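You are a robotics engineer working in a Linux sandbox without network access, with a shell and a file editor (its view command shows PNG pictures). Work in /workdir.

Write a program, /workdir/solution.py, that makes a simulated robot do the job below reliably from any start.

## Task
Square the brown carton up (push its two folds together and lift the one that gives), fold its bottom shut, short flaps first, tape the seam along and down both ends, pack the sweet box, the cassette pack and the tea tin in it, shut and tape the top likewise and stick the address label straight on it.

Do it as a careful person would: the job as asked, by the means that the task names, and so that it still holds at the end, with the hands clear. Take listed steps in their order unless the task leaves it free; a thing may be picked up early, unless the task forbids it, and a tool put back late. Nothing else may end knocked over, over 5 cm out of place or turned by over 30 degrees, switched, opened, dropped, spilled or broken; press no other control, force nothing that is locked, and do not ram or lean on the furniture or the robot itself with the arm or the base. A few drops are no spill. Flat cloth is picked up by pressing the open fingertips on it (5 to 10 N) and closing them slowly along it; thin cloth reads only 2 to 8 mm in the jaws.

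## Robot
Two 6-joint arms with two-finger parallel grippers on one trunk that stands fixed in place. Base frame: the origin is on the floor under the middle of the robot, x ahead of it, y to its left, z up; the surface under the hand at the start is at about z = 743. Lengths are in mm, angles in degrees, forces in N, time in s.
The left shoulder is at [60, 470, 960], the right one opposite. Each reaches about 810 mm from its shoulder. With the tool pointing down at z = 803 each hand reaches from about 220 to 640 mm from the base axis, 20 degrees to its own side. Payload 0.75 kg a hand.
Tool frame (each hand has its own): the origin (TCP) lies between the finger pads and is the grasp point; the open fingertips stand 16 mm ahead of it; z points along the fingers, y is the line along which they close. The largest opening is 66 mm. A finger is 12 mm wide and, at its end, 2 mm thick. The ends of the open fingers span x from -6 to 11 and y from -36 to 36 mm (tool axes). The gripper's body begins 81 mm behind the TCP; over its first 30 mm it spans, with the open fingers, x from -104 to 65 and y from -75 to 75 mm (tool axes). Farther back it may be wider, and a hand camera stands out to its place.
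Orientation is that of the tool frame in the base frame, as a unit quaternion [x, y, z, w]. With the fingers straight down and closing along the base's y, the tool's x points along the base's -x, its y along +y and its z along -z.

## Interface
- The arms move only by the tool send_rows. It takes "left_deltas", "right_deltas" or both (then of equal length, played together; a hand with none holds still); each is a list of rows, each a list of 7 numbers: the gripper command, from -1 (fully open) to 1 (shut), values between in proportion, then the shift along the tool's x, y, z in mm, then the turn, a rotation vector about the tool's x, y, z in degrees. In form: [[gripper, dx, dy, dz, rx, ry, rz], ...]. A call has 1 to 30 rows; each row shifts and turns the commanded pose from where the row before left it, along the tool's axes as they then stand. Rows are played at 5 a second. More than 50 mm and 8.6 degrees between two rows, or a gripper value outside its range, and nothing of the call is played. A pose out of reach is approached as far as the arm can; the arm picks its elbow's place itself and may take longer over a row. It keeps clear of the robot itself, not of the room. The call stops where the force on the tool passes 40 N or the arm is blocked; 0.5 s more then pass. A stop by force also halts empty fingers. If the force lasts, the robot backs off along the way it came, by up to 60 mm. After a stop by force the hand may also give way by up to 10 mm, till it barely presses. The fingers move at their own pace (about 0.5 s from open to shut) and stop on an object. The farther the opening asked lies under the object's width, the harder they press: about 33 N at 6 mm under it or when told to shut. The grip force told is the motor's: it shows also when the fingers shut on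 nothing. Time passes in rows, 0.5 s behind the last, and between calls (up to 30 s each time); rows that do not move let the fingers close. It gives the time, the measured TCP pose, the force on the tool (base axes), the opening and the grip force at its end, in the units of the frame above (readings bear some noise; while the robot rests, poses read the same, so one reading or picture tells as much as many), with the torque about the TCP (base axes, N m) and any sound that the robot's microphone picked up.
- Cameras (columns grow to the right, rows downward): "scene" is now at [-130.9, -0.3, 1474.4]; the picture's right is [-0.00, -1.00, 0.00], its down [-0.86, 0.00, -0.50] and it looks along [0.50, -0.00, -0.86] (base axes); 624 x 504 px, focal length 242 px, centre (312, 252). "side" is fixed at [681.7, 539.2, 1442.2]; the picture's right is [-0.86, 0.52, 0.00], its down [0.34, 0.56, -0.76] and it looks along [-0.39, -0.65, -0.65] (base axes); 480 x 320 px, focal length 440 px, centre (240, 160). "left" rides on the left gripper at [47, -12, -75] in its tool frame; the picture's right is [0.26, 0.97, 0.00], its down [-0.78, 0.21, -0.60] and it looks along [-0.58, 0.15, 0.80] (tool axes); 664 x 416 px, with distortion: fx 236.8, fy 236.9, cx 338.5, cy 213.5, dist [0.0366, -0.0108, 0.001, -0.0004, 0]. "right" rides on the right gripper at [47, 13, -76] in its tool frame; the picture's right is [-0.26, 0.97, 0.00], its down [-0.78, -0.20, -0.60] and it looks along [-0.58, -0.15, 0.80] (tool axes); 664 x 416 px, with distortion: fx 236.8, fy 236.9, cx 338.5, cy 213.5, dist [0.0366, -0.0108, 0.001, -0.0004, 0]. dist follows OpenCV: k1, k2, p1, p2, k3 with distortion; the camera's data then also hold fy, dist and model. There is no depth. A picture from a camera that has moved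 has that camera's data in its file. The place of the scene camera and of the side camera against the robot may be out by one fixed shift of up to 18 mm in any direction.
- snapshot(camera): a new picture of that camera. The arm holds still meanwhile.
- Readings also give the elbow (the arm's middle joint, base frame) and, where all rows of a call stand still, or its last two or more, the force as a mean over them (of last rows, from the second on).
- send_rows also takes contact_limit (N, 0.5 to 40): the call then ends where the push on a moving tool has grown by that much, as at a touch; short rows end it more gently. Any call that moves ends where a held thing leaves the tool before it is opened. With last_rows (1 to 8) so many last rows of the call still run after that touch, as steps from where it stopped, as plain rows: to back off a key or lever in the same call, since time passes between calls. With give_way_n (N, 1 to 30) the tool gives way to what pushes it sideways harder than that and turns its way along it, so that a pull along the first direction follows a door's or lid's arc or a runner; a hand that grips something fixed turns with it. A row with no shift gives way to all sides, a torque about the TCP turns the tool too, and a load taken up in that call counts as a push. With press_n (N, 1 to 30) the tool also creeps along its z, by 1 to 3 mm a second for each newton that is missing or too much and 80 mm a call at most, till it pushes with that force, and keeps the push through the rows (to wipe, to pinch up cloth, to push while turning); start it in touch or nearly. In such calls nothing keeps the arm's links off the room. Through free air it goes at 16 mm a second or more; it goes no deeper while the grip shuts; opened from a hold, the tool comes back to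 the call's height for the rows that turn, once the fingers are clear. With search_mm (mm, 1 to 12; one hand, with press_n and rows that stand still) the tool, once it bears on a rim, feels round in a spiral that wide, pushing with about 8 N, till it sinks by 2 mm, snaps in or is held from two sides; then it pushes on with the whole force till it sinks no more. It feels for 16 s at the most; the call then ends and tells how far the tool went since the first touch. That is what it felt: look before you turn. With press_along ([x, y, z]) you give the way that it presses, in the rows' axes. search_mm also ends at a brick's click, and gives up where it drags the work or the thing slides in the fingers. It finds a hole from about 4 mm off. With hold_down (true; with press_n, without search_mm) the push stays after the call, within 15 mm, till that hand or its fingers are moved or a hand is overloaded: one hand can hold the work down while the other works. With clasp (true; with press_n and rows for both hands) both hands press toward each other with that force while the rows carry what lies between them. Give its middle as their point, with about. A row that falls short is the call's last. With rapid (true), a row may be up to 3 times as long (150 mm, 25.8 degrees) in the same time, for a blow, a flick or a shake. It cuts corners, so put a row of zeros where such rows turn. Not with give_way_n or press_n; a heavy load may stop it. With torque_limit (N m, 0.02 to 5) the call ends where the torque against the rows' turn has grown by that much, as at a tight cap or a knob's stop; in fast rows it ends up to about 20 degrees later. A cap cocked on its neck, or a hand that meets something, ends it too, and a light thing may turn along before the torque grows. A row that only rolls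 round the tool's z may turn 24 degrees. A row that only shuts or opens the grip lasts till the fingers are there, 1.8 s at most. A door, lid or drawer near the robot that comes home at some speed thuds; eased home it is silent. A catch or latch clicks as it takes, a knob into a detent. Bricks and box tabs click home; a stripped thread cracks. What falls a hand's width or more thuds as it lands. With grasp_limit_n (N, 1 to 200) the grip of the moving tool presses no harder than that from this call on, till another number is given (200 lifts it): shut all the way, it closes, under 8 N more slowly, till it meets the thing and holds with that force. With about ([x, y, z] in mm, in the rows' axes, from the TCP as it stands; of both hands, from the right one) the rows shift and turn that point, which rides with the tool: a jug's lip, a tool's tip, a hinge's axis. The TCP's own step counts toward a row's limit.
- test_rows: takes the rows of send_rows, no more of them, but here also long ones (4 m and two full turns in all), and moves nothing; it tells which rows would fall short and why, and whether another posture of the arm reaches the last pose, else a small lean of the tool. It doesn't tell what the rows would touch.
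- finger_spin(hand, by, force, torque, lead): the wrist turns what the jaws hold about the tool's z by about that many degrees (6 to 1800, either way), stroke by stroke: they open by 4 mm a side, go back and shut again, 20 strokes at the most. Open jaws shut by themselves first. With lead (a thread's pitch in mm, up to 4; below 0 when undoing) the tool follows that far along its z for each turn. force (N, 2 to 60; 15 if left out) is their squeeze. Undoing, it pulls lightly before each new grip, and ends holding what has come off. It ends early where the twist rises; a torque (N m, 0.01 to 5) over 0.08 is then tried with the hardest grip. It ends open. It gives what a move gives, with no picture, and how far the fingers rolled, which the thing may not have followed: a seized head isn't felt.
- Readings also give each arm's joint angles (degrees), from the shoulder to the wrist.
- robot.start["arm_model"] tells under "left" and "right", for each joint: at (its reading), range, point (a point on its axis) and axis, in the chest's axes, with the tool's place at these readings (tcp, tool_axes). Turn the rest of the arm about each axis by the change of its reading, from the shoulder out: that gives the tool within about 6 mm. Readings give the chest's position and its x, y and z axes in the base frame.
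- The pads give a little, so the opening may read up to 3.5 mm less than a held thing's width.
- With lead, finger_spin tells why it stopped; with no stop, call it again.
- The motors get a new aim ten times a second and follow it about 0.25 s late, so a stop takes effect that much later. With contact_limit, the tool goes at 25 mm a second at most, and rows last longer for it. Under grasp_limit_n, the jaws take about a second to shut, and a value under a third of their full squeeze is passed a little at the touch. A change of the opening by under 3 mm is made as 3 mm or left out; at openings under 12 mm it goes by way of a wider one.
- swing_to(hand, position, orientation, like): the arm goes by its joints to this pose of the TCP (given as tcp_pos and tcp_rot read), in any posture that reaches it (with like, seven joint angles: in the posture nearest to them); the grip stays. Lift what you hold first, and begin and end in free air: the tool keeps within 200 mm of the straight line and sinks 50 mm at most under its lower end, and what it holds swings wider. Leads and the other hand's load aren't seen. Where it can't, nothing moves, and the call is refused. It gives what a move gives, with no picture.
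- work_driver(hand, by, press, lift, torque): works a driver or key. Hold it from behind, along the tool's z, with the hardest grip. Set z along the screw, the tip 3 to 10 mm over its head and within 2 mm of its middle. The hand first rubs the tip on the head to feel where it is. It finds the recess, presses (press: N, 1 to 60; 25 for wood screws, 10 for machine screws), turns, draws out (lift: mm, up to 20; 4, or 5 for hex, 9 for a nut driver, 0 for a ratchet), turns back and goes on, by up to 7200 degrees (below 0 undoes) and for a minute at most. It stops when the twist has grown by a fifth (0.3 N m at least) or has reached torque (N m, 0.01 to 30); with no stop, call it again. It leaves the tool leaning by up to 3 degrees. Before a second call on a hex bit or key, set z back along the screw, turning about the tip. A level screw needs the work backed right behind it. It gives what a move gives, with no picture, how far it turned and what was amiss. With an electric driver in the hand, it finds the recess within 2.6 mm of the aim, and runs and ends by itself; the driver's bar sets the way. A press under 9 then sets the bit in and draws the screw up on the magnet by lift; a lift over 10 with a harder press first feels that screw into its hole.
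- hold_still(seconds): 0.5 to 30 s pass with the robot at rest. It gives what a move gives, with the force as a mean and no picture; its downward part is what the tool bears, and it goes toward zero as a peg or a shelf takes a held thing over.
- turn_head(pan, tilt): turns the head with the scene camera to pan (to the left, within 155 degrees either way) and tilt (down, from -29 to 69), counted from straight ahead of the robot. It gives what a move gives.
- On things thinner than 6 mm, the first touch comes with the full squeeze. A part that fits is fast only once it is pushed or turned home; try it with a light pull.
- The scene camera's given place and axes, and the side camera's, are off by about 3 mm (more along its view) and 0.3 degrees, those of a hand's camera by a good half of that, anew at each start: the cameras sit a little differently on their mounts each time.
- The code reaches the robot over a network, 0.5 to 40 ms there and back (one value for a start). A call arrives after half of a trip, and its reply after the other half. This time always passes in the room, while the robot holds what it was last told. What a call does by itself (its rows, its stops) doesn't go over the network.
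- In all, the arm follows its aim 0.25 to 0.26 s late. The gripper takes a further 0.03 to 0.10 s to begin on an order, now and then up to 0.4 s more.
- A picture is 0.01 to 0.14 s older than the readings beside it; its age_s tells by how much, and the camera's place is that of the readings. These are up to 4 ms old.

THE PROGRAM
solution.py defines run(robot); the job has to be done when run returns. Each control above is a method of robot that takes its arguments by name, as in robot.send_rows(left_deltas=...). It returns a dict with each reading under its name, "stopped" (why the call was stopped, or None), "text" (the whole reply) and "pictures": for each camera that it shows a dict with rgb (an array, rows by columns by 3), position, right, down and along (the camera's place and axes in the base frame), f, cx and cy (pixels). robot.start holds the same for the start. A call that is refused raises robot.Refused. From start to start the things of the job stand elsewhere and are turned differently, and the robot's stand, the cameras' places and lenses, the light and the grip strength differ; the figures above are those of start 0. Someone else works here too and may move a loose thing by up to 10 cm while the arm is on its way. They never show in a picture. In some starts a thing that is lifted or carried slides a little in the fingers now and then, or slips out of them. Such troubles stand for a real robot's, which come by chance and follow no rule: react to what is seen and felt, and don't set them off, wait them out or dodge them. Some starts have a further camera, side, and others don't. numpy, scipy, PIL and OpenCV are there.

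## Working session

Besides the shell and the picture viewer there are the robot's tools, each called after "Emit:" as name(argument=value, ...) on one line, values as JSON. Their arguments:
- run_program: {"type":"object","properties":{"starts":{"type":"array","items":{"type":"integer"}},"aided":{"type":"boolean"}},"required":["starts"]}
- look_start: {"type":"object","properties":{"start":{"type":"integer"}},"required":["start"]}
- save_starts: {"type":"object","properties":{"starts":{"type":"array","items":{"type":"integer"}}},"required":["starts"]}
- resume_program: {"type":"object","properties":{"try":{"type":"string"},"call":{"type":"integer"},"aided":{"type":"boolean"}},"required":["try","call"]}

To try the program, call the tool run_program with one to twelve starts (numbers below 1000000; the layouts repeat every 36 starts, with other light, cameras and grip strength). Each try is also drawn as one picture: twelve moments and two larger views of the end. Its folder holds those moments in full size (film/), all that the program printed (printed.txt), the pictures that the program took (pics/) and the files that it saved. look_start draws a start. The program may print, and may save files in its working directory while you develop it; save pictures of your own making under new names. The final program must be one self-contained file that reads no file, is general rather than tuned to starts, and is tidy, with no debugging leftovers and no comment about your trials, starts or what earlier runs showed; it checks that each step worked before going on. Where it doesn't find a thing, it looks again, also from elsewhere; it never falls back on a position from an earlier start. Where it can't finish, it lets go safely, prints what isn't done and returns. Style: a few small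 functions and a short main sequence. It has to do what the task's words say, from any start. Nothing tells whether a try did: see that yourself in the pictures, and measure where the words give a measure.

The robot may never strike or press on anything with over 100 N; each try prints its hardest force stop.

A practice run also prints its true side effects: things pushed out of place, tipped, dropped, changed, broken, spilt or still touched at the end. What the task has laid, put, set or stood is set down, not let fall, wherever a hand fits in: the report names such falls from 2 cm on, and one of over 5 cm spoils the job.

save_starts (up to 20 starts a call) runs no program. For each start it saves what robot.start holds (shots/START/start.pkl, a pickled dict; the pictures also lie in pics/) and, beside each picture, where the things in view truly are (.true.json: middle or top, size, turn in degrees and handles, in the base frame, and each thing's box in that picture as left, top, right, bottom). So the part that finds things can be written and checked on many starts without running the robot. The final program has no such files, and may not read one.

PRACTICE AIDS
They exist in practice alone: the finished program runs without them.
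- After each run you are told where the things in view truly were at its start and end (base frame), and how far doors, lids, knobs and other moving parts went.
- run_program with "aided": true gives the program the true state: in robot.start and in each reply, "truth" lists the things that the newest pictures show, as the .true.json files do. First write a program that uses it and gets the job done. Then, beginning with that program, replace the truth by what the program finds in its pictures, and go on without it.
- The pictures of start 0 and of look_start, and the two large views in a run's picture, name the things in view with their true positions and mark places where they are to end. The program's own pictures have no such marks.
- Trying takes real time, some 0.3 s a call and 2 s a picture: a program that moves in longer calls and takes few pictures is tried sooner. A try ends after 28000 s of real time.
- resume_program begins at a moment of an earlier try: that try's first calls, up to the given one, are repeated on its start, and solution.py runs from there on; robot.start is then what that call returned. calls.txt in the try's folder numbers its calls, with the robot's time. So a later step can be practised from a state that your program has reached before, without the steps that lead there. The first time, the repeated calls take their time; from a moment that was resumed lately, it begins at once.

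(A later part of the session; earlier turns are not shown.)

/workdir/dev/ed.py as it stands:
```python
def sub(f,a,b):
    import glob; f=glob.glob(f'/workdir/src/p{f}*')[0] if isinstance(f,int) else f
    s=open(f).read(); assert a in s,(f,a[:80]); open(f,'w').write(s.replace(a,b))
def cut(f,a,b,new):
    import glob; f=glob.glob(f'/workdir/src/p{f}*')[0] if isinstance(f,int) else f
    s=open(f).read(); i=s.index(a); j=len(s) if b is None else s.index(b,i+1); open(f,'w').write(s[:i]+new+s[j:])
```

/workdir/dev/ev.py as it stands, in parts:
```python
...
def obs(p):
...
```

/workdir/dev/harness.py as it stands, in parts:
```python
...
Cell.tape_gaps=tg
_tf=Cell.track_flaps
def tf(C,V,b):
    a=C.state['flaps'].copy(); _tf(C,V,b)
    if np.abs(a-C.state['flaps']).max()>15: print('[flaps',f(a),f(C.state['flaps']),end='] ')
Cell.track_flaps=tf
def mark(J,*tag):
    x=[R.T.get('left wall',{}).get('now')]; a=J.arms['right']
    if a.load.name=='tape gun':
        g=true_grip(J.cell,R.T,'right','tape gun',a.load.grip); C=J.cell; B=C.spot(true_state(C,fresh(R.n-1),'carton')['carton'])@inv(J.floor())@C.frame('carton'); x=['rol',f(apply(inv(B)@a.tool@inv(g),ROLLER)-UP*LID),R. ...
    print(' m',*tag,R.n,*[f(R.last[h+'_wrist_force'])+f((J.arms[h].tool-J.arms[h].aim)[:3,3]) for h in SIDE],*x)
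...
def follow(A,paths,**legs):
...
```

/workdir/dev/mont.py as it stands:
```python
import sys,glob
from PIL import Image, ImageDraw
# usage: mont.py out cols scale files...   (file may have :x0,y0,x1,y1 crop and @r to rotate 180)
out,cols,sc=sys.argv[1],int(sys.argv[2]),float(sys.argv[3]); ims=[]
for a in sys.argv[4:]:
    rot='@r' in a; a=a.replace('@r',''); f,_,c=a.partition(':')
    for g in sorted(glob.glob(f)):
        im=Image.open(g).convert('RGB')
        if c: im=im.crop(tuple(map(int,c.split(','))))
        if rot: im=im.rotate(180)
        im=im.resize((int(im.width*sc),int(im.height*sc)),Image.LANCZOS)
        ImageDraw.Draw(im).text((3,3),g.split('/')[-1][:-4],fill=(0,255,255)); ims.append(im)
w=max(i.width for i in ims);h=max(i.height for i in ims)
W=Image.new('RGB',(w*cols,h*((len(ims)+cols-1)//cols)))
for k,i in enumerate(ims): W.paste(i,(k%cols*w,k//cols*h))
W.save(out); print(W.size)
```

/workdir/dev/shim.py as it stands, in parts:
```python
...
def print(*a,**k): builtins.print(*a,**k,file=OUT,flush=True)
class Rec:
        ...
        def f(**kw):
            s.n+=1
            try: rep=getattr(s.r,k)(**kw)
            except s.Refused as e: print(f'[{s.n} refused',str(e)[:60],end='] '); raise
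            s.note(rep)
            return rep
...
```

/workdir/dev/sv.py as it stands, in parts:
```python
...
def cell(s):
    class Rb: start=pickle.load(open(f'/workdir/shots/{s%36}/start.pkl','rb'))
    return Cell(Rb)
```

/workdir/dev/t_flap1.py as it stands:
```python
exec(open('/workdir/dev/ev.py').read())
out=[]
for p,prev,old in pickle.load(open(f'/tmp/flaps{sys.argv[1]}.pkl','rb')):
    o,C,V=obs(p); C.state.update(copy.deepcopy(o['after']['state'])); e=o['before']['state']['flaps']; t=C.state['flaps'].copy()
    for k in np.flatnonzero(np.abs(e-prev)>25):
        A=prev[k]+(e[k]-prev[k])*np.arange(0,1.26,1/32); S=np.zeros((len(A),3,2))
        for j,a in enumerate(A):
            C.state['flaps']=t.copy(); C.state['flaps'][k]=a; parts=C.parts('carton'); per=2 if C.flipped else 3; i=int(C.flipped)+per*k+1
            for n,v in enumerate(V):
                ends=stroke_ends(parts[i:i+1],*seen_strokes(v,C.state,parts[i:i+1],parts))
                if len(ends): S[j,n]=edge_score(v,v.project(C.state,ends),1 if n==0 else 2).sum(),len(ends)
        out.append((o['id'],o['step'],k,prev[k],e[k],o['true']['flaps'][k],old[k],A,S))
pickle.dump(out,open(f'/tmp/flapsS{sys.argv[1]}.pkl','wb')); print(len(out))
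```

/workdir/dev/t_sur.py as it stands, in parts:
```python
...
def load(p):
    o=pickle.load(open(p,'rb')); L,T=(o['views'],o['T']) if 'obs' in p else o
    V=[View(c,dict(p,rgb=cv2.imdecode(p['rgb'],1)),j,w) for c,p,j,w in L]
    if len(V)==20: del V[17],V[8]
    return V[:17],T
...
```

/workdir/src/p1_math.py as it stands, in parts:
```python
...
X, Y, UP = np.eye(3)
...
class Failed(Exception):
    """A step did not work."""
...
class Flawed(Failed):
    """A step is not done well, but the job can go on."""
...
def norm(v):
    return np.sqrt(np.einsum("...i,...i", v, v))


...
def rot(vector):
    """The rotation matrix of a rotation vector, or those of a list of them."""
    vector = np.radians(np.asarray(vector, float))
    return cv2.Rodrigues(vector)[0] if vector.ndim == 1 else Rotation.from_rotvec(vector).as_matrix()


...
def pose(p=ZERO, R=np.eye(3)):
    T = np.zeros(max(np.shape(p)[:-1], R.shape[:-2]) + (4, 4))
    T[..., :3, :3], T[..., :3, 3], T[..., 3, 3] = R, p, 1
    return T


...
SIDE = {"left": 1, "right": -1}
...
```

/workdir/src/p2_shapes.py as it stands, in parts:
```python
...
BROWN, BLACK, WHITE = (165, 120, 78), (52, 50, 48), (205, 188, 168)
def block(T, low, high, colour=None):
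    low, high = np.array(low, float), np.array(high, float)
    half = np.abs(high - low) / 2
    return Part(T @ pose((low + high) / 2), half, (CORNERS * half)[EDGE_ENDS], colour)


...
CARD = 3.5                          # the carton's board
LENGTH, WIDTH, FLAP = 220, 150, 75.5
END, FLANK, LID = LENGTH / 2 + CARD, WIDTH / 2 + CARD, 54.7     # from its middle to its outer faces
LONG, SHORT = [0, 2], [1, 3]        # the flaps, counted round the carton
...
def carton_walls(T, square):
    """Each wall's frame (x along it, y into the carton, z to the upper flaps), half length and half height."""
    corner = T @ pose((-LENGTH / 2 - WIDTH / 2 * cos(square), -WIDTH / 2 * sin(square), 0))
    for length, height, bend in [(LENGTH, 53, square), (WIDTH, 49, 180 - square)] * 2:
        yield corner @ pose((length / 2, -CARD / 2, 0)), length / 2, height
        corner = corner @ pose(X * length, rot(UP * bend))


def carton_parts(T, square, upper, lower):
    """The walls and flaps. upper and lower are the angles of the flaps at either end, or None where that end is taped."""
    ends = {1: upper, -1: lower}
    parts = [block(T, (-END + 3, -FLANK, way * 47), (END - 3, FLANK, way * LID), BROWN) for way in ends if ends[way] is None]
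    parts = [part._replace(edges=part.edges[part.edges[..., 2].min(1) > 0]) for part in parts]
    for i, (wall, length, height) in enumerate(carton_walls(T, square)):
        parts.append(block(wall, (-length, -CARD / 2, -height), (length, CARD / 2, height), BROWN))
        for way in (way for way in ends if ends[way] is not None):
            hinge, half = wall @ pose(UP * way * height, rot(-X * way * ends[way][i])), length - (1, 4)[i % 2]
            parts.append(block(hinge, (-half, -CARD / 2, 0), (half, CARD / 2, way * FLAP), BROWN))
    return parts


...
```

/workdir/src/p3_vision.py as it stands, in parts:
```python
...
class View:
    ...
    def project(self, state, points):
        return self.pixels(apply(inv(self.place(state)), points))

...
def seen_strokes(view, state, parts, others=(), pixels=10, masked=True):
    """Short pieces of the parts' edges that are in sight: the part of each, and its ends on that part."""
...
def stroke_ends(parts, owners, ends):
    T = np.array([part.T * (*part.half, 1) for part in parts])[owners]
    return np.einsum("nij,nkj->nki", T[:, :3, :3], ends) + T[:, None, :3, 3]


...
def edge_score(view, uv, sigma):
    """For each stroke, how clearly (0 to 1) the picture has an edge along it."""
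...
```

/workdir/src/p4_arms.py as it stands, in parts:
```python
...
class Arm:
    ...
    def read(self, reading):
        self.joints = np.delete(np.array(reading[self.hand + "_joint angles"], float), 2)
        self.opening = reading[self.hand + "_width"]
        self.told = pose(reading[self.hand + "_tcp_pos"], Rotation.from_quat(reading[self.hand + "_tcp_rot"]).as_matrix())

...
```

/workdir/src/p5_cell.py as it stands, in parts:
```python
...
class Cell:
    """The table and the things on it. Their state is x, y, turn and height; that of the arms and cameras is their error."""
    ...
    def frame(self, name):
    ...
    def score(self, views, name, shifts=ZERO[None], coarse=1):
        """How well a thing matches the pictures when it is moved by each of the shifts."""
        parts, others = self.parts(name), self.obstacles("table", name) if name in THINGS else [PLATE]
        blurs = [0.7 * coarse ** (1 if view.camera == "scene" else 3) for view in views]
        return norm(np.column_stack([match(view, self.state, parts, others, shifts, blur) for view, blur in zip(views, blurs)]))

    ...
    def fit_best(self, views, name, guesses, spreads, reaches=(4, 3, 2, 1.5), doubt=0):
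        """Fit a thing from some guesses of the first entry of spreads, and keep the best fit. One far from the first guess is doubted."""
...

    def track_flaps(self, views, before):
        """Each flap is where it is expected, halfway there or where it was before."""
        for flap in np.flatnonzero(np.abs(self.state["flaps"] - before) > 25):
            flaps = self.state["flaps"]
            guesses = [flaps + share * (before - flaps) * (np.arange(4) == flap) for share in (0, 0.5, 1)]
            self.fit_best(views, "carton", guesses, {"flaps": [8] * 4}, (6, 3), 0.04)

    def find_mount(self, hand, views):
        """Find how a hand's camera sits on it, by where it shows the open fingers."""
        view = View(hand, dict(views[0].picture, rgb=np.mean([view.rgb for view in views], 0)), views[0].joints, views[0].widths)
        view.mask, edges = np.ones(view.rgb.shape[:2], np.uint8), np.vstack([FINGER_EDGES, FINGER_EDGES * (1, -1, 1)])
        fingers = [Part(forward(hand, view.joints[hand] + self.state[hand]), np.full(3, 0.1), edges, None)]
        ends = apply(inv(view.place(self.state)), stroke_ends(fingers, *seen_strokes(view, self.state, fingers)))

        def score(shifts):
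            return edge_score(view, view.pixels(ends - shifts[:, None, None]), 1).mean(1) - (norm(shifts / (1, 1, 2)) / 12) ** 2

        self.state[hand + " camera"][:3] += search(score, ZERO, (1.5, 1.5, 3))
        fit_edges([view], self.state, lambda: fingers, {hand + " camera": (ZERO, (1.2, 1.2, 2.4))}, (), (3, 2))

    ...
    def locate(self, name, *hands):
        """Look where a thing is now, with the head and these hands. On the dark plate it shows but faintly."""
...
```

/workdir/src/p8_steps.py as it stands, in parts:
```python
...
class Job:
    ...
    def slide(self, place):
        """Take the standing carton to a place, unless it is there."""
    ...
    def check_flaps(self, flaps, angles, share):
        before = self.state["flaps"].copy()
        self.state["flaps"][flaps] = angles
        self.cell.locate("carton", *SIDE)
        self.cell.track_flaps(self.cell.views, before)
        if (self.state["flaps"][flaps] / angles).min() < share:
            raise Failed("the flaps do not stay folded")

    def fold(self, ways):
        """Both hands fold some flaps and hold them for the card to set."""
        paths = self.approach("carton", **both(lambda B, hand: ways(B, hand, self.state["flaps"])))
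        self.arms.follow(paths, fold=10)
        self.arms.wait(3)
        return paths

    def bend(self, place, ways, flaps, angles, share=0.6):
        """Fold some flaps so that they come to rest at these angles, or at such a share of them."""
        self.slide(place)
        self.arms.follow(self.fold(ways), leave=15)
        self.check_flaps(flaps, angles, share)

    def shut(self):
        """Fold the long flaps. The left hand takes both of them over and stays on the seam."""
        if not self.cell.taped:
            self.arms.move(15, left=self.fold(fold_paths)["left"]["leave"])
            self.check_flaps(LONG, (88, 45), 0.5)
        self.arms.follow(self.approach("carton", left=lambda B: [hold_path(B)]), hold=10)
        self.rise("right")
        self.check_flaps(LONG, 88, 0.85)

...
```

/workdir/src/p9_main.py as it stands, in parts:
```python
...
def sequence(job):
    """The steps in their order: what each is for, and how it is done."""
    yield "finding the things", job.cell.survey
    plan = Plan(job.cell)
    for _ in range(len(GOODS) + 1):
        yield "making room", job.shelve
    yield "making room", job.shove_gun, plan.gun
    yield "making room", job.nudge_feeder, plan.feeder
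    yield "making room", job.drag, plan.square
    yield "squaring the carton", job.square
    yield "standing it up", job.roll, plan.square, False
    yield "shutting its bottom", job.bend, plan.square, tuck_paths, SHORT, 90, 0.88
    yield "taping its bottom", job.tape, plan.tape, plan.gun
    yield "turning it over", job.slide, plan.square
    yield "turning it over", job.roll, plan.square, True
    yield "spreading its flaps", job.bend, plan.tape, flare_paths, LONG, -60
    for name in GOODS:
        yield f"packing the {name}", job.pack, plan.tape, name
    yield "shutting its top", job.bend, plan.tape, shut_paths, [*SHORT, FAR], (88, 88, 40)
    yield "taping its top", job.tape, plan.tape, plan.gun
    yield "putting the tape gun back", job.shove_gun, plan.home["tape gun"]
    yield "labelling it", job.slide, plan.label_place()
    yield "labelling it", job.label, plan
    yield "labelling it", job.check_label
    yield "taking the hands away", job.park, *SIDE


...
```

```bash
cd /workdir && python3 - <<'E'
s=open('dev/t_flap1.py').read()
s=s.replace("S=np.zeros((len(A),3,2))","S=np.zeros((len(A),3,2)); W=np.zeros(len(A))").replace("            for n,v in enumerate(V):","            W[j]=C.score(V,'carton')[0]\n            for n,v in enumerate(V):").replace("A,S))","A,S,W))")
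open('dev/t_flap1.py','w').write(s)
E
(OMP_NUM_THREADS=1 timeout 570 python3 dev/t_flap1.py 118 &  OMP_NUM_THREADS=1 timeout 570 python3 dev/t_flap1.py 119; wait)
cat > /tmp/f2.py <<'E'
import pickle,numpy as np
D=sum([pickle.load(open(f'/tmp/flapsS{r}.pkl','rb')) for r in (118,119)],[])
for n0 in (3,10):
 for pw in (0,2,4,8,16):
  for doubt in (.2,.4,.6):
    bad={}
    for id,st,k,b,e,t,old,A,S,W in D:
        if id.startswith('109_40'): continue
        s=(S[...,0]/(S[...,1]+n0)).sum(1)*(1-doubt*np.abs(A-e)/abs(e-b))*W**pw; a=A[s.argmax()]
        x=bad.setdefault((st,k%2),[0,0]); x[0]+=abs(old-t)>12; x[1]+=abs(a-t)>12
    print(n0,pw,doubt,{(a,int(b)):[int(y) for y in x] for (a,b),x in bad.items()})
E
python3 /tmp/f2.py
```

```text
146
247
3 0 0.2 {(10, 1): [7, 1], (11, 0): [1, 26], (14, 0): [0, 1], (18, 1): [0, 1], (18, 0): [0, 0], (19, 0): [0, 18]}
3 0 0.4 {(10, 1): [7, 1], (11, 0): [1, 18], (14, 0): [0, 2], (18, 1): [0, 1], (18, 0): [0, 0], (19, 0): [0, 15]}
3 0 0.6 {(10, 1): [7, 1], (11, 0): [1, 8], (14, 0): [0, 2], (18, 1): [0, 0], (18, 0): [0, 0], (19, 0): [0, 14]}
3 2 0.2 {(10, 1): [7, 2], (11, 0): [1, 11], (14, 0): [0, 1], (18, 1): [0, 0], (18, 0): [0, 0], (19, 0): [0, 14]}
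3 2 0.4 {(10, 1): [7, 2], (11, 0): [1, 8], (14, 0): [0, 2], (18, 1): [0, 0], (18, 0): [0, 0], (19, 0): [0, 11]}
3 2 0.6 {(10, 1): [7, 2], (11, 0): [1, 4], (14, 0): [0, 2], (18, 1): [0, 0], (18, 0): [0, 0], (19, 0): [0, 9]}
3 4 0.2 {(10, 1): [7, 2], (11, 0): [1, 8], (14, 0): [0, 1], (18, 1): [0, 0], (18, 0): [0, 0], (19, 0): [0, 12]}
3 4 0.4 {(10, 1): [7, 2], (11, 0): [1, 4], (14, 0): [0, 2], (18, 1): [0, 0], (18, 0): [0, 0], (19, 0): [0, 7]}
3 4 0.6 {(10, 1): [7, 2], (11, 0): [1, 3], (14, 0): [0, 2], (18, 1): [0, 0], (18, 0): [0, 0], (19, 0): [0, 4]}
3 8 0.2 {(10, 1): [7, 6], (11, 0): [1, 5], (14, 0): [0, 1], (18, 1): [0, 0], (18, 0): [0, 0], (19, 0): [0, 8]}
3 8 0.4 {(10, 1): [7, 6], (11, 0): [1, 3], (14, 0): [0, 2], (18, 1): [0, 0], (18, 0): [0, 0], (19, 0): [0, 5]}
3 8 0.6 {(10, 1): [7, 5], (11, 0): [1, 3], (14, 0): [0, 2], (18, 1): [0, 0], (18, 0): [0, 0], (19, 0): [0, 3]}
3 16 0.2 {(10, 1): [7, 8], (11, 0): [1, 3], (14, 0): [0, 1], (18, 1): [0, 1], (18, 0): [0, 0], (19, 0): [0, 6]}
3 16 0.4 {(10, 1): [7, 7], (11, 0): [1, 3], (14, 0): [0, 1], (18, 1): [0, 0], (18, 0): [0, 0], (19, 0): [0, 6]}
3 16 0.6 {(10, 1): [7, 7], (11, 0): [1, 3], (14, 0): [0, 2], (18, 1): [0, 0], (18, 0): [0, 0], (19, 0): [0, 5]}
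10 0 0.2 {(10, 1): [7, 2], (11, 0): [1, 22], (14, 0): [0, 1], (18, 1): [0, 0], (18, 0): [0, 0], (19, 0): [0, 14]}
10 0 0.4 {(10, 1): [7, 2], (11, 0): [1, 16], (14, 0): [0, 2], (18, 1): [0, 0], (18, 0): [0, 0], (19, 0): [0, 11]}
10 0 0.6 {(10, 1): [7, 2], (11, 0): [1, 6], (14, 0): [0, 2], (18, 1): [0, 0], (18, 0): [0, 0], (19, 0): [0, 6]}
10 2 0.2 {(10, 1): [7, 2], (11, 0): [1, 10], (14, 0): [0, 1], (18, 1): [0, 0], (18, 0): [0, 0], (19, 0): [0, 11]}
10 2 0.4 {(10, 1): [7, 2], (11, 0): [1, 6], (14, 0): [0, 2], (18, 1): [0, 0], (18, 0): [0, 0], (19, 0): [0, 6]}
10 2 0.6 {(10, 1): [7, 2], (11, 0): [1, 4], (14, 0): [0, 2], (18, 1): [0, 0], (18, 0): [0, 0], (19, 0): [0, 4]}
10 4 0.2 {(10, 1): [7, 2], (11, 0): [1, 6], (14, 0): [0, 1], (18, 1): [0, 0], (18, 0): [0, 0], (19, 0): [0, 9]}
10 4 0.4 {(10, 1): [7, 2], (11, 0): [1, 5], (14, 0): [0, 2], (18, 1): [0, 0], (18, 0): [0, 0], (19, 0): [0, 4]}
10 4 0.6 {(10, 1): [7, 2], (11, 0): [1, 3], (14, 0): [0, 2], (18, 1): [0, 0], (18, 0): [0, 0], (19, 0): [0, 2]}
10 8 0.2 {(10, 1): [7, 6], (11, 0): [1, 4], (14, 0): [0, 1], (18, 1): [0, 0], (18, 0): [0, 0], (19, 0): [0, 9]}
10 8 0.4 {(10, 1): [7, 6], (11, 0): [1, 3], (14, 0): [0, 2], (18, 1): [0, 0], (18, 0): [0, 0], (19, 0): [0, 5]}
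10 8 0.6 {(10, 1): [7, 6], (11, 0): [1, 4], (14, 0): [0, 2], (18, 1): [0, 0], (18, 0): [0, 0], (19, 0): [0, 2]}
10 16 0.2 {(10, 1): [7, 9], (11, 0): [1, 3], (14, 0): [0, 1], (18, 1): [0, 1], (18, 0): [0, 0], (19, 0): [0, 7]}
10 16 0.4 {(10, 1): [7, 6], (11, 0): [1, 3], (14, 0): [0, 1], (18, 1): [0, 0], (18, 0): [0, 0], (19, 0): [0, 6]}
10 16 0.6 {(10, 1): [7, 6], (11, 0): [1, 3], (14, 0): [0, 2], (18, 1): [0, 0], (18, 0): [0, 0], (19, 0): [0, 5]}
```

```bash
cd /workdir && cat dev/ed.py; python3 - <<'E'
import sys; sys.path.insert(0,'dev')
from ed import *
def rep(f,a,b):
    s=open(f).read(); assert s.count(a)==1,(f,a,s.count(a)); open(f,'w').write(s.replace(a,b))
rep('src/p2_shapes.py','''def carton_parts(T, square, upper, lower):
    """The walls and flaps. upper and lower are the angles of the flaps at either end, or None where that end is taped."""
    ends = {1: upper, -1: lower}
    parts = [block(T, (-END + 3, -FLANK, way * 47), (END - 3, FLANK, way * LID), BROWN) for way in ends if ends[way] is None]
    parts = [part._replace(edges=part.edges[part.edges[..., 2].min(1) > 0]) for part in parts]
    for i, (wall, length, height) in enumerate(carton_walls(T, square)):
        parts.append(block(wall, (-length, -CARD / 2, -height), (length, CARD / 2, height), BROWN))
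        for way in (way for way in ends if ends[way] is not None):
            hinge, half = wall @ pose(UP * way * height, rot(-X * way * ends[way][i])), length - (1, 4)[i % 2]
            parts.append(block(hinge, (-half, -CARD / 2, 0), (half, CARD / 2, way * FLAP), BROWN))
    return parts
''','''def carton_flap(wall, length, height, angle, way=1):
    hinge, half = wall @ pose(UP * way * height, rot(-X * way * angle)), length - (1 if length > WIDTH / 2 else 4)
    return block(hinge, (-half, -CARD / 2, 0), (half, CARD / 2, way * FLAP), BROWN)


def carton_parts(T, square, upper, lower):
    """The walls and flaps. upper and lower are the angles of the flaps at either end, or None where that end is taped."""
    ends = {1: upper, -1: lower}
    parts = [block(T, (-END + 3, -FLANK, way * 47), (END - 3, FLANK, way * LID), BROWN) for way in ends if ends[way] is None]
    parts = [part._replace(edges=part.edges[part.edges[..., 2].min(1) > 0]) for part in parts]
    for i, (wall, length, height) in enumerate(carton_walls(T, square)):
        parts.append(block(wall, (-length, -CARD / 2, -height), (length, CARD / 2, height), BROWN))
        parts += [carton_flap(wall, length, height, ends[way][i], way) for way in ends if ends[way] is not None]
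    return parts
''')
rep('src/p5_cell.py','''    def track_flaps(self, views, before):
        """Each flap is where it is expected, halfway there or where it was before."""
        for flap in np.flatnonzero(np.abs(self.state["flaps"] - before) > 25):
            flaps = self.state["flaps"]
            guesses = [flaps + share * (before - flaps) * (np.arange(4) == flap) for share in (0, 0.5, 1)]
            self.fit_best(views, "carton", guesses, {"flaps": [8] * 4}, (6, 3), 0.04)
''','''    def track_long_flap(self, views, flap, before):
        """It is where it is expected, halfway there or where it was before."""
        back = (before - self.state["flaps"]) * (np.arange(4) == flap)
        if norm(back) > 25:
            self.fit_best(views, "carton", [self.state["flaps"] + share * back for share in (0, 0.5, 1)], {"flaps": [8] * 4}, (6, 3), 0.04)

    def track_short_flap(self, views, flap):
        """It makes up so little of the carton that only its own edges tell its angle."""
        parts, wall = self.parts("carton"), list(carton_walls(self.frame("carton"), self.state["square"][0]))[flap]

        def score(angle):
            own, total = [carton_flap(*wall, angle)], 0
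            for view in views:
                ends = stroke_ends(own, *seen_strokes(view, self.state, own, others))
                if len(ends):
                    total += edge_score(view, view.project(self.state, ends), 1 if view.camera == "scene" else 2).sum() / (len(ends) + 3)
            return total * (1 - abs(angle - 90) / 300)

        others = [part for part in parts if not np.allclose(part.T, carton_flap(*wall, self.state["flaps"][flap]).T)]
        self.state["flaps"][flap] = max(range(0, 115, 3), key=score)
''')
rep('src/p8_steps.py','''        self.cell.track_flaps(self.cell.views, before)
''','''        for flap in flaps:
            if flap in SHORT:
                self.cell.track_short_flap(self.cell.views, flap)
            else:
                self.cell.track_long_flap(self.cell.views, flap, before)
''')
rep('dev/harness.py','''_tf=Cell.track_flaps
def tf(C,V,b):
    a=C.state['flaps'].copy(); _tf(C,V,b)
    if np.abs(a-C.state['flaps']).max()>15: print('[flaps',f(a),f(C.state['flaps']),end='] ')
Cell.track_flaps=tf
''','''def _tf(m):
    def tf(C,V,*b):
        a=C.state['flaps'].copy(); m(C,V,*b)
        if np.abs(a-C.state['flaps']).max()>15: print('[flaps',f(a),f(C.state['flaps']),end='] ')
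    return tf
Cell.track_long_flap,Cell.track_short_flap=_tf(Cell.track_long_flap),_tf(Cell.track_short_flap)
''')
E
cat > dev/t_flap2.py <<'E'
exec(open('/workdir/dev/ev.py').read())
n=0;t0=time.time()
for p,prev,old in pickle.load(open(f'/tmp/flaps{sys.argv[1]}.pkl','rb')):
    o,C,V=obs(p)
    if o['step'] not in (10,18): continue
    for back in (0,1):
        if back:
            o,C,V=obs(p[:-7]+'%03d.pkl'%(int(p[-7:-4])-1))
            if 'flaps' not in o['true']: continue
        C.state.update(copy.deepcopy(o['after']['state'])); C.state['flaps'][SHORT]=90
        for k in SHORT: C.track_short_flap(V,k); n+=1
        if np.abs(C.state['flaps']-o['true']['flaps'])[SHORT].max()>9: print(o['id'],o['step'],back,f(o['true']['flaps']),f(C.state['flaps']))
print(n,(time.time()-t0)/n)
E
(OMP_NUM_THREADS=1 timeout 570 python3 dev/t_flap2.py 118 >/tmp/a.txt &  OMP_NUM_THREADS=1 timeout 570 python3 dev/t_flap2.py 119; wait); cat /tmp/a.txt
```

```text
def sub(f,a,b):
    import glob; f=glob.glob(f'/workdir/src/p{f}*')[0] if isinstance(f,int) else f
    s=open(f).read(); assert a in s,(f,a[:80]); open(f,'w').write(s.replace(a,b))
def cut(f,a,b,new):
    import glob; f=glob.glob(f'/workdir/src/p{f}*')[0] if isinstance(f,int) else f
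    s=open(f).read(); i=s.index(a); j=len(s) if b is None else s.index(b,i+1); open(f,'w').write(s[:i]+new+s[j:])
119_40/51 18 1 (-57 0 -50 -0) (-61 0 -50 63)
119_42/70 18 0 (-55 88 47 86) (-58 78 44 87)
119_42/69 18 1 (-55 -0 -50 1) (-54 42 -49 0)
119_51/53 18 1 (-57 1 -51 1) (-58 42 -52 54)
119_52/20 10 0 (-1 102 -1 102) (3 93 -7 90)
119_52/22 10 0 (-1 105 -1 105) (3 102 -8 90)
119_52/56 18 0 (-58 88 45 85) (-60 72 42 87)
119_52/55 18 1 (-58 -0 -52 1) (-59 42 -52 0)
119_53/52 18 0 (-58 88 46 85) (-60 75 44 84)
119_53/51 18 1 (-58 1 -51 1) (-58 39 -51 3)
119_54/55 18 1 (-57 1 -50 1) (-57 39 -49 87)
119_55/52 18 1 (-58 1 -52 1) (-57 39 -52 3)
119_60/18 10 0 (0 92 0 94) (3 87 -7 84)
119_62/56 18 0 (-58 87 45 86) (-61 75 45 87)
119_64/57 18 1 (-58 -0 -53 1) (-62 39 -52 3)
119_68/57 18 1 (-55 1 -50 1) (-55 39 -50 0)
100 0.14356285095214844
109_14/18 10 0 (-1 89 -2 86) (2 90 -5 75)
109_14/51 18 1 (-56 1 -52 1) (-57 42 -51 3)
109_20/56 18 1 (-58 2 -51 1) (-61 108 -51 81)
109_22/53 18 1 (-58 1 -49 -0) (-59 0 -49 63)
109_23/51 18 1 (-58 0 -50 1) (-57 42 -49 0)
109_25/53 18 1 (-57 1 -52 0) (-62 45 -52 0)
109_29/57 18 1 (-57 0 -53 1) (-57 42 -52 81)
109_33/53 18 1 (-57 0 -49 2) (-56 39 -50 3)
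109_35/56 18 1 (-56 2 -50 1) (-54 45 -49 93)
109_40/18 10 0 (2 -1 0 0) (-12 84 9 90)
109_40/17 10 1 (-5 -0 0 0) (-5 15 6 54)
109_40/22 10 0 (2 -1 0 0) (-8 90 4 90)
109_40/21 10 1 (2 -1 0 0) (-5 66 5 63)
109_9/55 18 1 (-59 1 -53 1) (-59 42 -54 0)
118_36/55 18 1 (-59 1 -50 1) (-60 42 -49 0)
118_38/51 18 1 (-59 1 -51 1) (-61 42 -51 0)
118_39/53 18 1 (-58 0 -52 1) (-58 42 -51 6)
118_41/53 18 1 (-58 0 -52 1) (-57 39 -53 6)
118_42/90 18 1 (-55 0 -51 1) (-60 93 -51 6)
118_44/55 18 1 (-57 -0 -52 0) (-57 45 -51 3)
118_47/73 18 1 (-57 0 -50 1) (-56 51 -49 0)
118_48/55 18 1 (-57 2 -51 1) (-59 36 -51 3)
172 0.14881153577981993
```

```bash
cd /workdir && cp bak/src119/p5_cell.py bak/src119/p8_steps.py src/ && python3 - <<'E'
import sys; sys.path.insert(0,'dev')
from ed import *
sub(5,'''    def find_mount(self, hand, views):''','''    def tucked_angle(self, flap):
        """How far a short flap is folded in. Between the upright long ones it shows so little that only its own edges tell."""
        wall = list(carton_walls(self.frame("carton"), self.state["square"][0]))[flap]
        others = [part for part in self.parts("carton") if not np.allclose(part.T, carton_flap(*wall, self.state["flaps"][flap]).T)]

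        def score(view, own):
            ends = stroke_ends(own, *seen_strokes(view, self.state, own, others))
            return len(ends) and edge_score(view, view.project(self.state, ends), 1 if view.camera == "scene" else 2).sum() / (len(ends) + 3)

        return max(range(0, 115, 3), key=lambda angle: (300 - abs(angle - 90)) * sum(score(view, [carton_flap(*wall, angle)]) for view in self.views))

    def find_mount(self, hand, views):''')
cut(8,'    def bend(self','    def shut(self','''    def tuck(self, place):
        """Fold the short flaps so far in that they stay level. Otherwise the long ones jam on them."""
        self.slide(place)
        self.arms.follow(self.fold(tuck_paths), leave=15)
        self.state["flaps"][SHORT] = 90
        self.cell.locate("carton", *SIDE)
        self.state["flaps"][SHORT] = angles = [self.cell.tucked_angle(flap) for flap in SHORT]
        if min(angles) < 80:
            raise Flawed("the short flaps are not level") if min(angles) > 70 else Failed("the short flaps do not stay folded")

    def bend(self, place, ways, flaps, angles):
        """Fold some flaps so that they come to rest at about these angles."""
        self.slide(place)
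        self.arms.follow(self.fold(ways), leave=15)
        self.check_flaps(flaps, angles, 0.6)

''')
sub(9,'job.bend, plan.square, tuck_paths, SHORT, 90, 0.88','job.tuck, plan.square')
cut('dev/harness.py','def _tf(m):','def mark(','''_tf=Cell.track_flaps
def tf(C,V,b):
    a=C.state['flaps'].copy(); _tf(C,V,b)
    if np.abs(a-C.state['flaps']).max()>15: print('[flaps',f(a),f(C.state['flaps']),end='] ')
Cell.track_flaps=tf
_ta=Cell.tucked_angle
def ta(C,k): a=_ta(C,k); print(f't{a}',end=' '); return a
Cell.tucked_angle=ta
''')
E
sed -i "s/C.track_short_flap(V,k); n+=1/C.views=V; C.state['flaps'][k]=C.tucked_angle(k); n+=1/; s/not in (10,18)/not in (10,)/" dev/t_flap2.py
(OMP_NUM_THREADS=1 timeout 570 python3 dev/t_flap2.py 118 >/tmp/a.txt &  OMP_NUM_THREADS=1 timeout 570 python3 dev/t_flap2.py 119; wait); cat /tmp/a.txt; ./o2 119 60; ./o2 119 55; ./o2 119 42
```

```text
119_52/20 10 0 (-1 102 -1 102) (3 93 -7 90)
119_52/22 10 0 (-1 105 -1 105) (3 102 -8 90)
119_60/18 10 0 (0 92 0 94) (3 87 -7 84)
52 0.1707814335823059
109_14/18 10 0 (-1 89 -2 86) (2 90 -5 75)
109_40/18 10 0 (2 -1 0 0) (-12 84 9 90)
109_40/17 10 1 (-5 -0 0 0) (-5 15 6 54)
109_40/22 10 0 (2 -1 0 0) (-8 90 4 90)
109_40/21 10 1 (2 -1 0 0) (-5 66 5 63)
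96 0.1730594982703527
== 119_start60
0:survey@1 tea (0 -5 0) tape(-6 -5 0) feed(0 -6 0) cart(-5 -4 -1) leaf(-2 -9 -1) plan 3 9:roll@133 r(-1 -1 -1) 10:bend@150 [161 left] [162 left] 11:tape@167 [flaps (91 85 49 84) (1 92 50 96)] FAILED the flaps do not stay folded tape shut check_flaps o23 carto (88) (53 92 51 94) (430 -95 -41) err (2) (-56 -1 -1 2) (-2 -6 -1 0) o29 held tape slid (-5 3 -1) err (9 -4 -9) o30 held tape slid (4 -1 2) err (-4 10 -9) 13:roll@278 r(-4 1 0) 14:bend@298 o38 carto (92) (1 1 -7 1) (416 -116 -43) err (-2) (0 -1 0 -1) (-24 4 2 0) 19:tape@422 o66 held tape slid (-7 1 2) err (7 -4 -6) o67 held tape slid (4 -2 3) err (-5 7 -6) 24:park@537 cpu 110 t 1108.2 
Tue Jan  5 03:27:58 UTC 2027
== 119_start55
0:survey@1 swee(-1 4 0) cass(-1 5 0) tea (-1 5 0) tape(4 4 0) feed(0 4 1) leaf(0 5 0) plan 7 8:square@117 !! 126  7 (left hand):  at 41 N (the rea [-2.4, 2.3, 7.3] [0.0, -1.4, 9.9] FAILED  7 (left hand):  a square ground ground 9:roll@154 r(-2 -4 0) 11:tape@187 [233 refused ] 13:roll@283 r(-2 -1 0) 19:tape@406 [454 left] FAILED the tape gun is not where it should be fetch_gun bring approach [seek 0.70 None] [seek 0.98 None] o61 sought tape (520 -516 23 0) None [518.0, -520.0, 767.0] 23.0 0 [491 refused ] 24:park@559 cpu 138 t 1143.8 
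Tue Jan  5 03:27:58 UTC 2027
== 119_start42
0:survey@1 cass(-2 -4 -1) tape(-6 0 -1) feed(-4 -3 0) plan 6 3:shelve@83 [92 left] FAILED the cassette pack is not where it should be shelve pick rise [seek 0.50 None] [seek 0.87 None] o9 sought casse (531 171 13 0) None [527.0, 177.0, 766.0] 12.0 0 8:square@165 [o21 cart moved 25] 9:roll@196 r(-2 -3 -1) 11:tape@226 o34 held tape slid (-1 3 -3) err (5 2 -7) o35 held tape slid (14 -4 -5) err (-5 4 -9) [gaps 22 (52 10)] FAILED the tape has gaps tape o42 held tape slid (1 2 -1) err (8 3 -8) [353 refused ] o43 held tape slid (-8 0 7) err (-3 6 -11) 13:roll@385 r(1 1 -1) 14:bend@404 o51 carto (90) (1 0 -5 1) (412 -117 -44) err (0) (9 0 0 -1) (-19 4 1 0) 19:tape@530 o79 held tape slid (-3 -1 0) err (8 0 -6) o80 held tape slid (-7 2 6) err (-2 4 -9) 24:park@663 cpu 136 t 1384.3 
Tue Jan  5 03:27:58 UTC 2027
```

```bash
cd /workdir && sed -n 245,300p src/p6_ways.py; ./mkfinal; python3 - <<'E'
import ast,collections,re
s=open('/workdir/solution.py').read(); t=ast.parse(s)
words=collections.Counter(re.findall(r'\w+',s))
names=set()
for n in ast.walk(t):
    if isinstance(n,(ast.FunctionDef,ast.ClassDef)): names.add(n.name)
    if isinstance(n,ast.Name) and isinstance(n.ctx,ast.Store): names.add(n.id)
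    if isinstance(n,ast.Attribute) and isinstance(n.ctx,ast.Store): names.add(n.attr)
loads={n.id for n in ast.walk(t) if isinstance(n,ast.Name) and isinstance(n.ctx,ast.Load)}|{n.attr for n in ast.walk(t) if isinstance(n,ast.Attribute) and isinstance(n.ctx,ast.Load)}
print(sorted(names-loads))
for fn in ast.walk(t):
    if isinstance(fn,ast.FunctionDef):
        used={n.id for n in ast.walk(fn) if isinstance(n,ast.Name) and isinstance(n.ctx,ast.Load)}
        un=[a.arg for a in fn.args.args if a.arg not in used and a.arg!='_']+[n.id for n in ast.walk(fn) if isinstance(n,ast.Name) and isinstance(n.ctx,ast.Store) and n.id not in used and n.id!='_']
        if un: print(fn.name,un)
print(max(map(len,s.splitlines())), sorted([(fn.end_lineno-fn.lineno,fn.name) for fn in ast.walk(t) if isinstance(fn,ast.FunctionDef)])[-6:])
E
grep -n "but=()\|route(\|travel(" solution.py; grep -n "\.grip(" solution.py | grep -v "^\S* *\(self\.\)\?\(arms\.\)\?grip"
```

```text
def glance_paths(place, azimuth):
    """Look at a place from some way off."""
    for lean, turned in itertools.product((30, 10, 50, -15), (0, -25, 25)):
        yield {"at": [touch(pose(), place, pointing(azimuth + turned, lean), width=66, point=UP * 190)]}


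# Where each of the goods is to stand in the carton (x, y, turn) and how far the hand leans that puts it there.
PACKING = {"sweet box": (-25, 21, 8, 0), "cassette pack": (-30, -30, 8, 0), "tea tin": (72, -22, 0, 28)}


def goods_grip(name, azimuth, lean, off_centre=0):
    """A low thing is held by the very fingertips, to keep the gripper's body high."""
    length, width, height = GOODS[name]
    return pose((off_centre * (width - length) * cos(azimuth), 0, max(height - 15, 32)), pointing(azimuth, lean)) @ pose(X * -2)


def jaws_for(name):
    return min(GOODS[name][1] + 22, 66) if name in GOODS else 56


def pick_paths(name, T, grip):
    """Straight down or, where something is in that way, along the fingers."""
    alike = range(0, 360, {"tea tin": 30, "tape gun": 360}.get(name, 180))
    ends = [T] if T[2, 2] > 0.5 else [T, T @ turn(Y * 180, UP * GOODS[name][2] / 2)]
    poses = [P for P in (end @ turn(UP * angle) @ grip for end in ends for angle in alike) if abs(P[2, 1]) < 0.1 < -P[2, 2]]
    ways = [(P, UP) for P in poses] + [(P, P[:3, 2] / P[2, 2]) for P in poses if name in GOODS and P[2, 2] > -0.95]
    heights = range(55, -1, -11) if name in GOODS else (1, 0)
    return ({"at": [Aim(pose(way * height) @ P, width=jaws_for(name)) for height in heights]} for P, way in ways)


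def packing_grips(name):
    lean = PACKING[name][3]
    return [goods_grip(name, 0, lean), goods_grip(name, 180, -1.3 * lean)]


def pack_path(B, name, grip):
    """Into the middle of the carton's mouth, sideways and down onto its floor."""
    x, y, turned, _ = PACKING[name]
    places = [(0.6 * x, -25, 105), (0.7 * x, 0.6 * y, 45), (x, y, 25), (x, y, -35), (x, y, -47)]
    aims = [Aim(B @ pose(place, rot(UP * turned)) @ grip) for place in places]
    return {"lower": aims, "leave": aims[::-1]}


def label_aim(L, R, y, height, width):
    """The jaws lie over and under the near end of the label, whose middle is at L."""
    return touch(L, (0, y, height), R, width=width, point=PAD - 9 * UP)


def label_grips():
    for azimuth, way in itertools.product((0, 25, -25, 50, -50, 75, -75), (1, -1)):
        yield rot(X * -29) @ rot(UP * azimuth) @ axes(Y, way * X)


def peel_path(feeder, R):
    L = feeder @ OFFERED
1943 lines
['_', '__getitem__', 'run']
156 [(20, 'calibrate'), (22, 'square'), (24, 'sequence'), (25, 'route'), (30, 'fit_edges'), (36, 'square_paths')]
736:    def route(self, hand, goal, but):
788:    def travel(self, hand, goal, width=None, but=()):
793:        self.swing(hand, self.route(hand, goal, but), 25 if arm.load.weight else 40)
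1011:            self.arms.travel(hand, PARK, 66)
1015:                self.arms.travel(hand, posture)
1017:            self.arms.travel(hand, PARK)
1555:        self.arms.travel(hand, shifted(hand, postures[0], UP * above), next(iter(path.values()))[0].width)
1589:            self.arms.travel(hand, PARK)
1866:                self.arms.travel(scout, posture, 66)
```

View /workdir/shots/10/pics/000_scene.png

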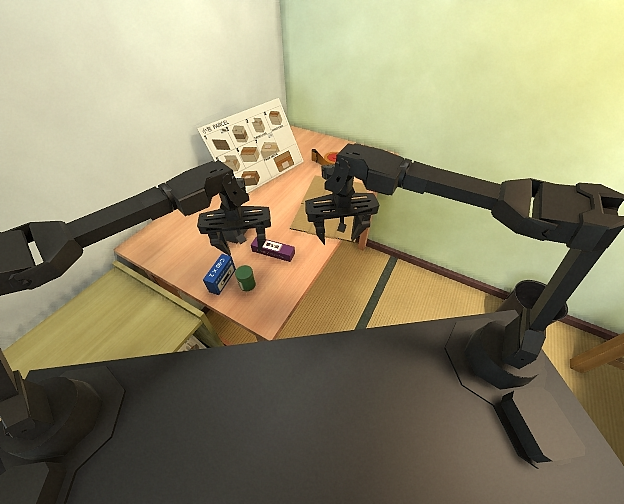

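```bash
cd /workdir && python3 -c "
import json
d=json.load(open('shots/10/pics/000_scene.true.json'))
for t in (d if isinstance(d,list) else d.get('things',d)): print(str(t)[:200])
" | grep -v flap; ls shots | tr '\n' ' '
```

```text
{'name': 'brown carton', 'centre': [699.0, -188.0, 751.0], 'size': [220.0, 106.0, 4.0], 'yaw': -24.0, 'tilt': 0, 'foot_top_z': [749.0, 753.0]}
{'name': 'sweet box', 'centre': [540.0, 38.0, 767.0], 'size': [150.0, 44.0, 36.0], 'yaw': 63.0, 'tilt': 0, 'foot_top_z': [749.0, 785.0], 'box': [251, 237, 295, 262]}
{'name': 'brown carton inside', 'top': [680.0, -231.0, 828.0], 'size': [208.0, 138.0], 'yaw': -24.0}
{'name': 'cassette pack', 'centre': [439.0, 208.0, 784.0], 'size': [110.0, 36.0, 70.0], 'yaw': 154.0, 'tilt': 0, 'foot_top_z': [749.0, 819.0], 'box': [203, 254, 236, 295]}
{'name': 'tea tin', 'centre': [412.0, 127.0, 784.0], 'size': [54.0, 54.0, 70.0], 'yaw': 121.0, 'tilt': 0, 'foot_top_z': [749.0, 819.0], 'box': [235, 265, 256, 292]}
{'name': 'address label', 'centre': [656.0, 153.0, 824.0], 'size': [60.0, 90.0, 0.0], 'yaw': -27.0, 'tilt': 0, 'foot_top_z': [823.0, 825.0]}
{'name': 'label feeder', 'centre': [674.0, 187.0, 787.0], 'size': [120.0, 118.0, 75.0], 'yaw': -27.0, 'tilt': 0, 'foot_top_z': [749.0, 824.0], 'box': [213, 208, 250, 244]}
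{'name': 'brown carton left wall', 'centre': [667.0, -173.0, 757.0], 'moves': 'turns', 'axis': [-0.4, -0.91, 0.0], 'pivot': [735.0, -204.0, 758.0], 'now': 2.0, 'shut_open': [90.0, 0.0], 'box': [308, 2
0 1 10 11 12 13 14 15 16 17 18 19 2 20 21 22 23 24 25 26 27 28 29 3 30 31 32 33 34 35 4 5 6 7 8 9 
```

Emit:
save_starts(starts=[46,82,118,1090])

```text
shots/46: start.pkl, pics/000_scene.true.json, pics/000_right.true.json, pics/000_left.true.json, pics/000_side.true.json
shots/82: start.pkl, pics/000_scene.true.json, pics/000_right.true.json, pics/000_left.true.json, pics/000_side.true.json
shots/118: start.pkl, pics/000_scene.true.json, pics/000_right.true.json, pics/000_left.true.json, pics/000_side.true.json
shots/1090: start.pkl, pics/000_scene.true.json, pics/000_right.true.json, pics/000_left.true.json, pics/000_side.true.json
```

```bash
cd /workdir && python3 -c "
import json,glob
for s in (10,46,82,118,1090):
    T={}
    for p in glob.glob(f'shots/{s}/pics/*.true.json'):
        d=json.load(open(p))
        for t in (d if isinstance(d,list) else d.get('things',d)): T[t['name']]=t
    print(s,[(n,T[n].get('centre'),T[n].get('yaw'),T[n].get('handles')) for n in ('brown carton','red tape gun','brown carton leaflet') if n in T])
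"; python3 dev/mont.py v/a.png 2 1.5 shots/46/pics/000_side.png shots/82/pics/000_scene.png:200,80,480,340@0 2>&1 | tail -1
```

```text
10 [('brown carton', [699.0, -188.0, 751.0], -24.0, None)]
46 []
82 []
118 []
1090 [('brown carton', [334.0, -75.0, 741.0], -69.0, None)]
ValueError: invalid literal for int() with base 10: '340@0'
```

View /workdir/shots/46/pics/000_side.png

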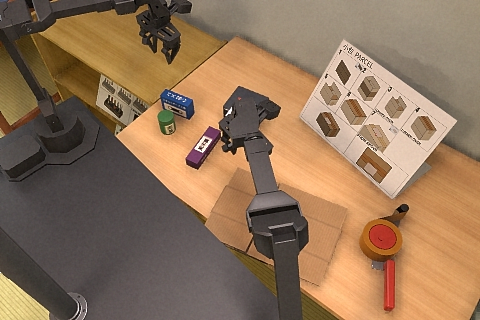

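```bash
cd /workdir && head -c 600 shots/46/pics/000_scene.true.json; echo; head -c 400 shots/46/pics/000_side.true.json; ls -la shots/46/pics
```

```text
{"time_s": 0.0, "things": [{"name": "sweet box", "centre": [381.0, 196.0, 752.0], "size": [150.0, 44.0, 36.0], "yaw": 18.0, "tilt": 0, "foot_top_z": [734.0, 770.0], "box": [226, 231, 252, 279]}, {"name": "brown carton inside", "top": [290.0, -92.0, 812.0], "size": [208.0, 138.0], "yaw": -69.0}, {"name": "cassette pack", "centre": [430.0, 388.0, 769.0], "size": [110.0, 36.0, 70.0], "yaw": 109.0, "tilt": 0, "foot_top_z": [734.0, 804.0], "box": [154, 224, 200, 256]}, {"name": "tea tin", "centre": [353.0, 350.0, 769.0], "size": [54.0, 54.0, 70.0], "yaw": 76.0, "tilt": 0, "foot_top_z": [734.0, 804.
{"time_s": 0.0, "things": [{"name": "sweet box", "centre": [381.0, 196.0, 752.0], "size": [150.0, 44.0, 36.0], "yaw": 18.0, "tilt": 0, "foot_top_z": [734.0, 770.0], "box": [185, 126, 221, 170]}, {"name": "brown carton inside", "top": [290.0, -92.0, 812.0], "size": [208.0, 138.0], "yaw": -69.0}, {"name": "cassette pack", "centre": [430.0, 388.0, 769.0], "size": [110.0, 36.0, 70.0], "yaw": 109.0, "ttotal 1476
drwxr-xr-x 2 agent agent   4096 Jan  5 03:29 .
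drwxr-xr-x 3 agent agent   4096 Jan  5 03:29 ..
-rw-r--r-- 1 agent agent    273 Jan  1  1970 000_left.json
-rw-r--r-- 1 agent agent 363365 Jan  1  1970 000_left.png
-rw-r--r-- 1 agent agent   2798 Jan  1  1970 000_left.true.json
-rw-r--r-- 1 agent agent    276 Jan  1  1970 000_right.json
-rw-r--r-- 1 agent agent 442459 Jan  1  1970 000_right.png
-rw-r--r-- 1 agent agent   2917 Jan  1  1970 000_right.true.json
-rw-r--r-- 1 agent agent    197 Jan  1  1970 000_scene.json
-rw-r--r-- 1 agent agent 385090 Jan  1  1970 000_scene.png
-rw-r--r-- 1 agent agent   2957 Jan  1  1970 000_scene.true.json
-rw-r--r-- 1 agent agent    196 Jan  1  1970 000_side.json
-rw-r--r-- 1 agent agent 269648 Jan  1  1970 000_side.png
-rw-r--r-- 1 agent agent   2897 Jan  1  1970 000_side.true.json
```

Emit:
save_starts(starts=[2000,2001,2002,2003,2004,2005,2006,2007,2008,2009,2010,2011,2012,2013,2014,2015,2016,2017,2018,2019])

```text
shots/2000: start.pkl, pics/000_scene.true.json, pics/000_right.true.json, pics/000_left.true.json, pics/000_side.true.json
shots/2001: start.pkl, pics/000_scene.true.json, pics/000_right.true.json, pics/000_left.true.json, pics/000_side.true.json
shots/2002: start.pkl, pics/000_scene.true.json, pics/000_right.true.json, pics/000_left.true.json, pics/000_side.true.json
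shots/2003: start.pkl, pics/000_scene.true.json, pics/000_right.true.json, pics/000_left.true.json, pics/000_side.true.json
shots/2004: start.pkl, pics/000_scene.true.json, pics/000_right.true.json, pics/000_left.true.json, pics/000_side.true.json
shots/2005: start.pkl, pics/000_scene.true.json, pics/000_right.true.json, pics/000_left.true.json, pics/000_side.true.json
shots/2006: start.pkl, pics/000_scene.true.json, pics/000_right.true.json, pics/000_left.true.json, pics/000_side.true.json
shots/2007: start.pkl, pics/000_scene.true.json, pics/000_right.true.json, pics/000_left.true.json, pics/000_side.true.json
shots/2008: start.pkl, pics/000_scene.true.json, pics/000_right.true.json, pics/000_left.true.json, pics/000_side.true.json
shots/2009: start.pkl, pics/000_scene.true.json, pics/000_right.true.json, pics/000_left.true.json, pics/000_side.true.json
shots/2010: start.pkl, pics/000_scene.true.json, pics/000_right.true.json, pics/000_left.true.json, pics/000_side.true.json
shots/2011: start.pkl, pics/000_scene.true.json, pics/000_right.true.json, pics/000_left.true.json, pics/000_side.true.json
shots/2012: start.pkl, pics/000_scene.true.json, pics/000_right.true.json, pics/000_left.true.json, pics/000_side.true.json
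shots/2013: start.pkl, pics/000_scene.true.json, pics/000_right.true.json, pics/000_left.true.json, pics/000_side.true.json
shots/2014: start.pkl, pics/000_scene.true.json, pics/000_right.true.json, pics/000_left.true.json, pics/000_side.true.json
shots/2015: start.pkl, pics/000_scene.true.json, pics/000_right.true.json, pics/000_left.true.json, pics/000_side.true.json
shots/2016: start.pkl, pics/000_scene.true.json, pics/000_right.true.json, pics/000_left.true.json, pics/000_side.true.json
shots/2017: start.pkl, pics/000_scene.true.json, pics/000_right.true.json, pics/000_left.true.json, pics/000_side.true.json
shots/2018: start.pkl, pics/000_scene.true.json, pics/000_right.true.json, pics/000_left.true.json, pics/000_side.true.json
shots/2019: start.pkl, pics/000_scene.true.json, pics/000_right.true.json, pics/000_left.true.json, pics/000_side.true.json
```

Emit:
save_starts(starts=[2020,2021,2022,2023,2024,2025,2026,2027,2028,2029,2030,2031,2032,2033,2034,2035,2036,2037,2038,2039])

```text
shots/2020: start.pkl, pics/000_scene.true.json, pics/000_right.true.json, pics/000_left.true.json, pics/000_side.true.json
shots/2021: start.pkl, pics/000_scene.true.json, pics/000_right.true.json, pics/000_left.true.json, pics/000_side.true.json
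shots/2022: start.pkl, pics/000_scene.true.json, pics/000_right.true.json, pics/000_left.true.json, pics/000_side.true.json
shots/2023: start.pkl, pics/000_scene.true.json, pics/000_right.true.json, pics/000_left.true.json, pics/000_side.true.json
shots/2024: start.pkl, pics/000_scene.true.json, pics/000_right.true.json, pics/000_left.true.json, pics/000_side.true.json
shots/2025: start.pkl, pics/000_scene.true.json, pics/000_right.true.json, pics/000_left.true.json, pics/000_side.true.json
shots/2026: start.pkl, pics/000_scene.true.json, pics/000_right.true.json, pics/000_left.true.json, pics/000_side.true.json
shots/2027: start.pkl, pics/000_scene.true.json, pics/000_right.true.json, pics/000_left.true.json, pics/000_side.true.json
shots/2028: start.pkl, pics/000_scene.true.json, pics/000_right.true.json, pics/000_left.true.json, pics/000_side.true.json
shots/2029: start.pkl, pics/000_scene.true.json, pics/000_right.true.json, pics/000_left.true.json, pics/000_side.true.json
shots/2030: start.pkl, pics/000_scene.true.json, pics/000_right.true.json, pics/000_left.true.json, pics/000_side.true.json
shots/2031: start.pkl, pics/000_scene.true.json, pics/000_right.true.json, pics/000_left.true.json, pics/000_side.true.json
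shots/2032: start.pkl, pics/000_scene.true.json, pics/000_right.true.json, pics/000_left.true.json, pics/000_side.true.json
shots/2033: start.pkl, pics/000_scene.true.json, pics/000_right.true.json, pics/000_left.true.json, pics/000_side.true.json
shots/2034: start.pkl, pics/000_scene.true.json, pics/000_right.true.json, pics/000_left.true.json, pics/000_side.true.json
shots/2035: start.pkl, pics/000_scene.true.json, pics/000_right.true.json, pics/000_left.true.json, pics/000_side.true.json
shots/2036: start.pkl, pics/000_scene.true.json, pics/000_right.true.json, pics/000_left.true.json, pics/000_side.true.json
shots/2037: start.pkl, pics/000_scene.true.json, pics/000_right.true.json, pics/000_left.true.json, pics/000_side.true.json
shots/2038: start.pkl, pics/000_scene.true.json, pics/000_right.true.json, pics/000_left.true.json, pics/000_side.true.json
shots/2039: start.pkl, pics/000_scene.true.json, pics/000_right.true.json, pics/000_left.true.json, pics/000_side.true.json
```

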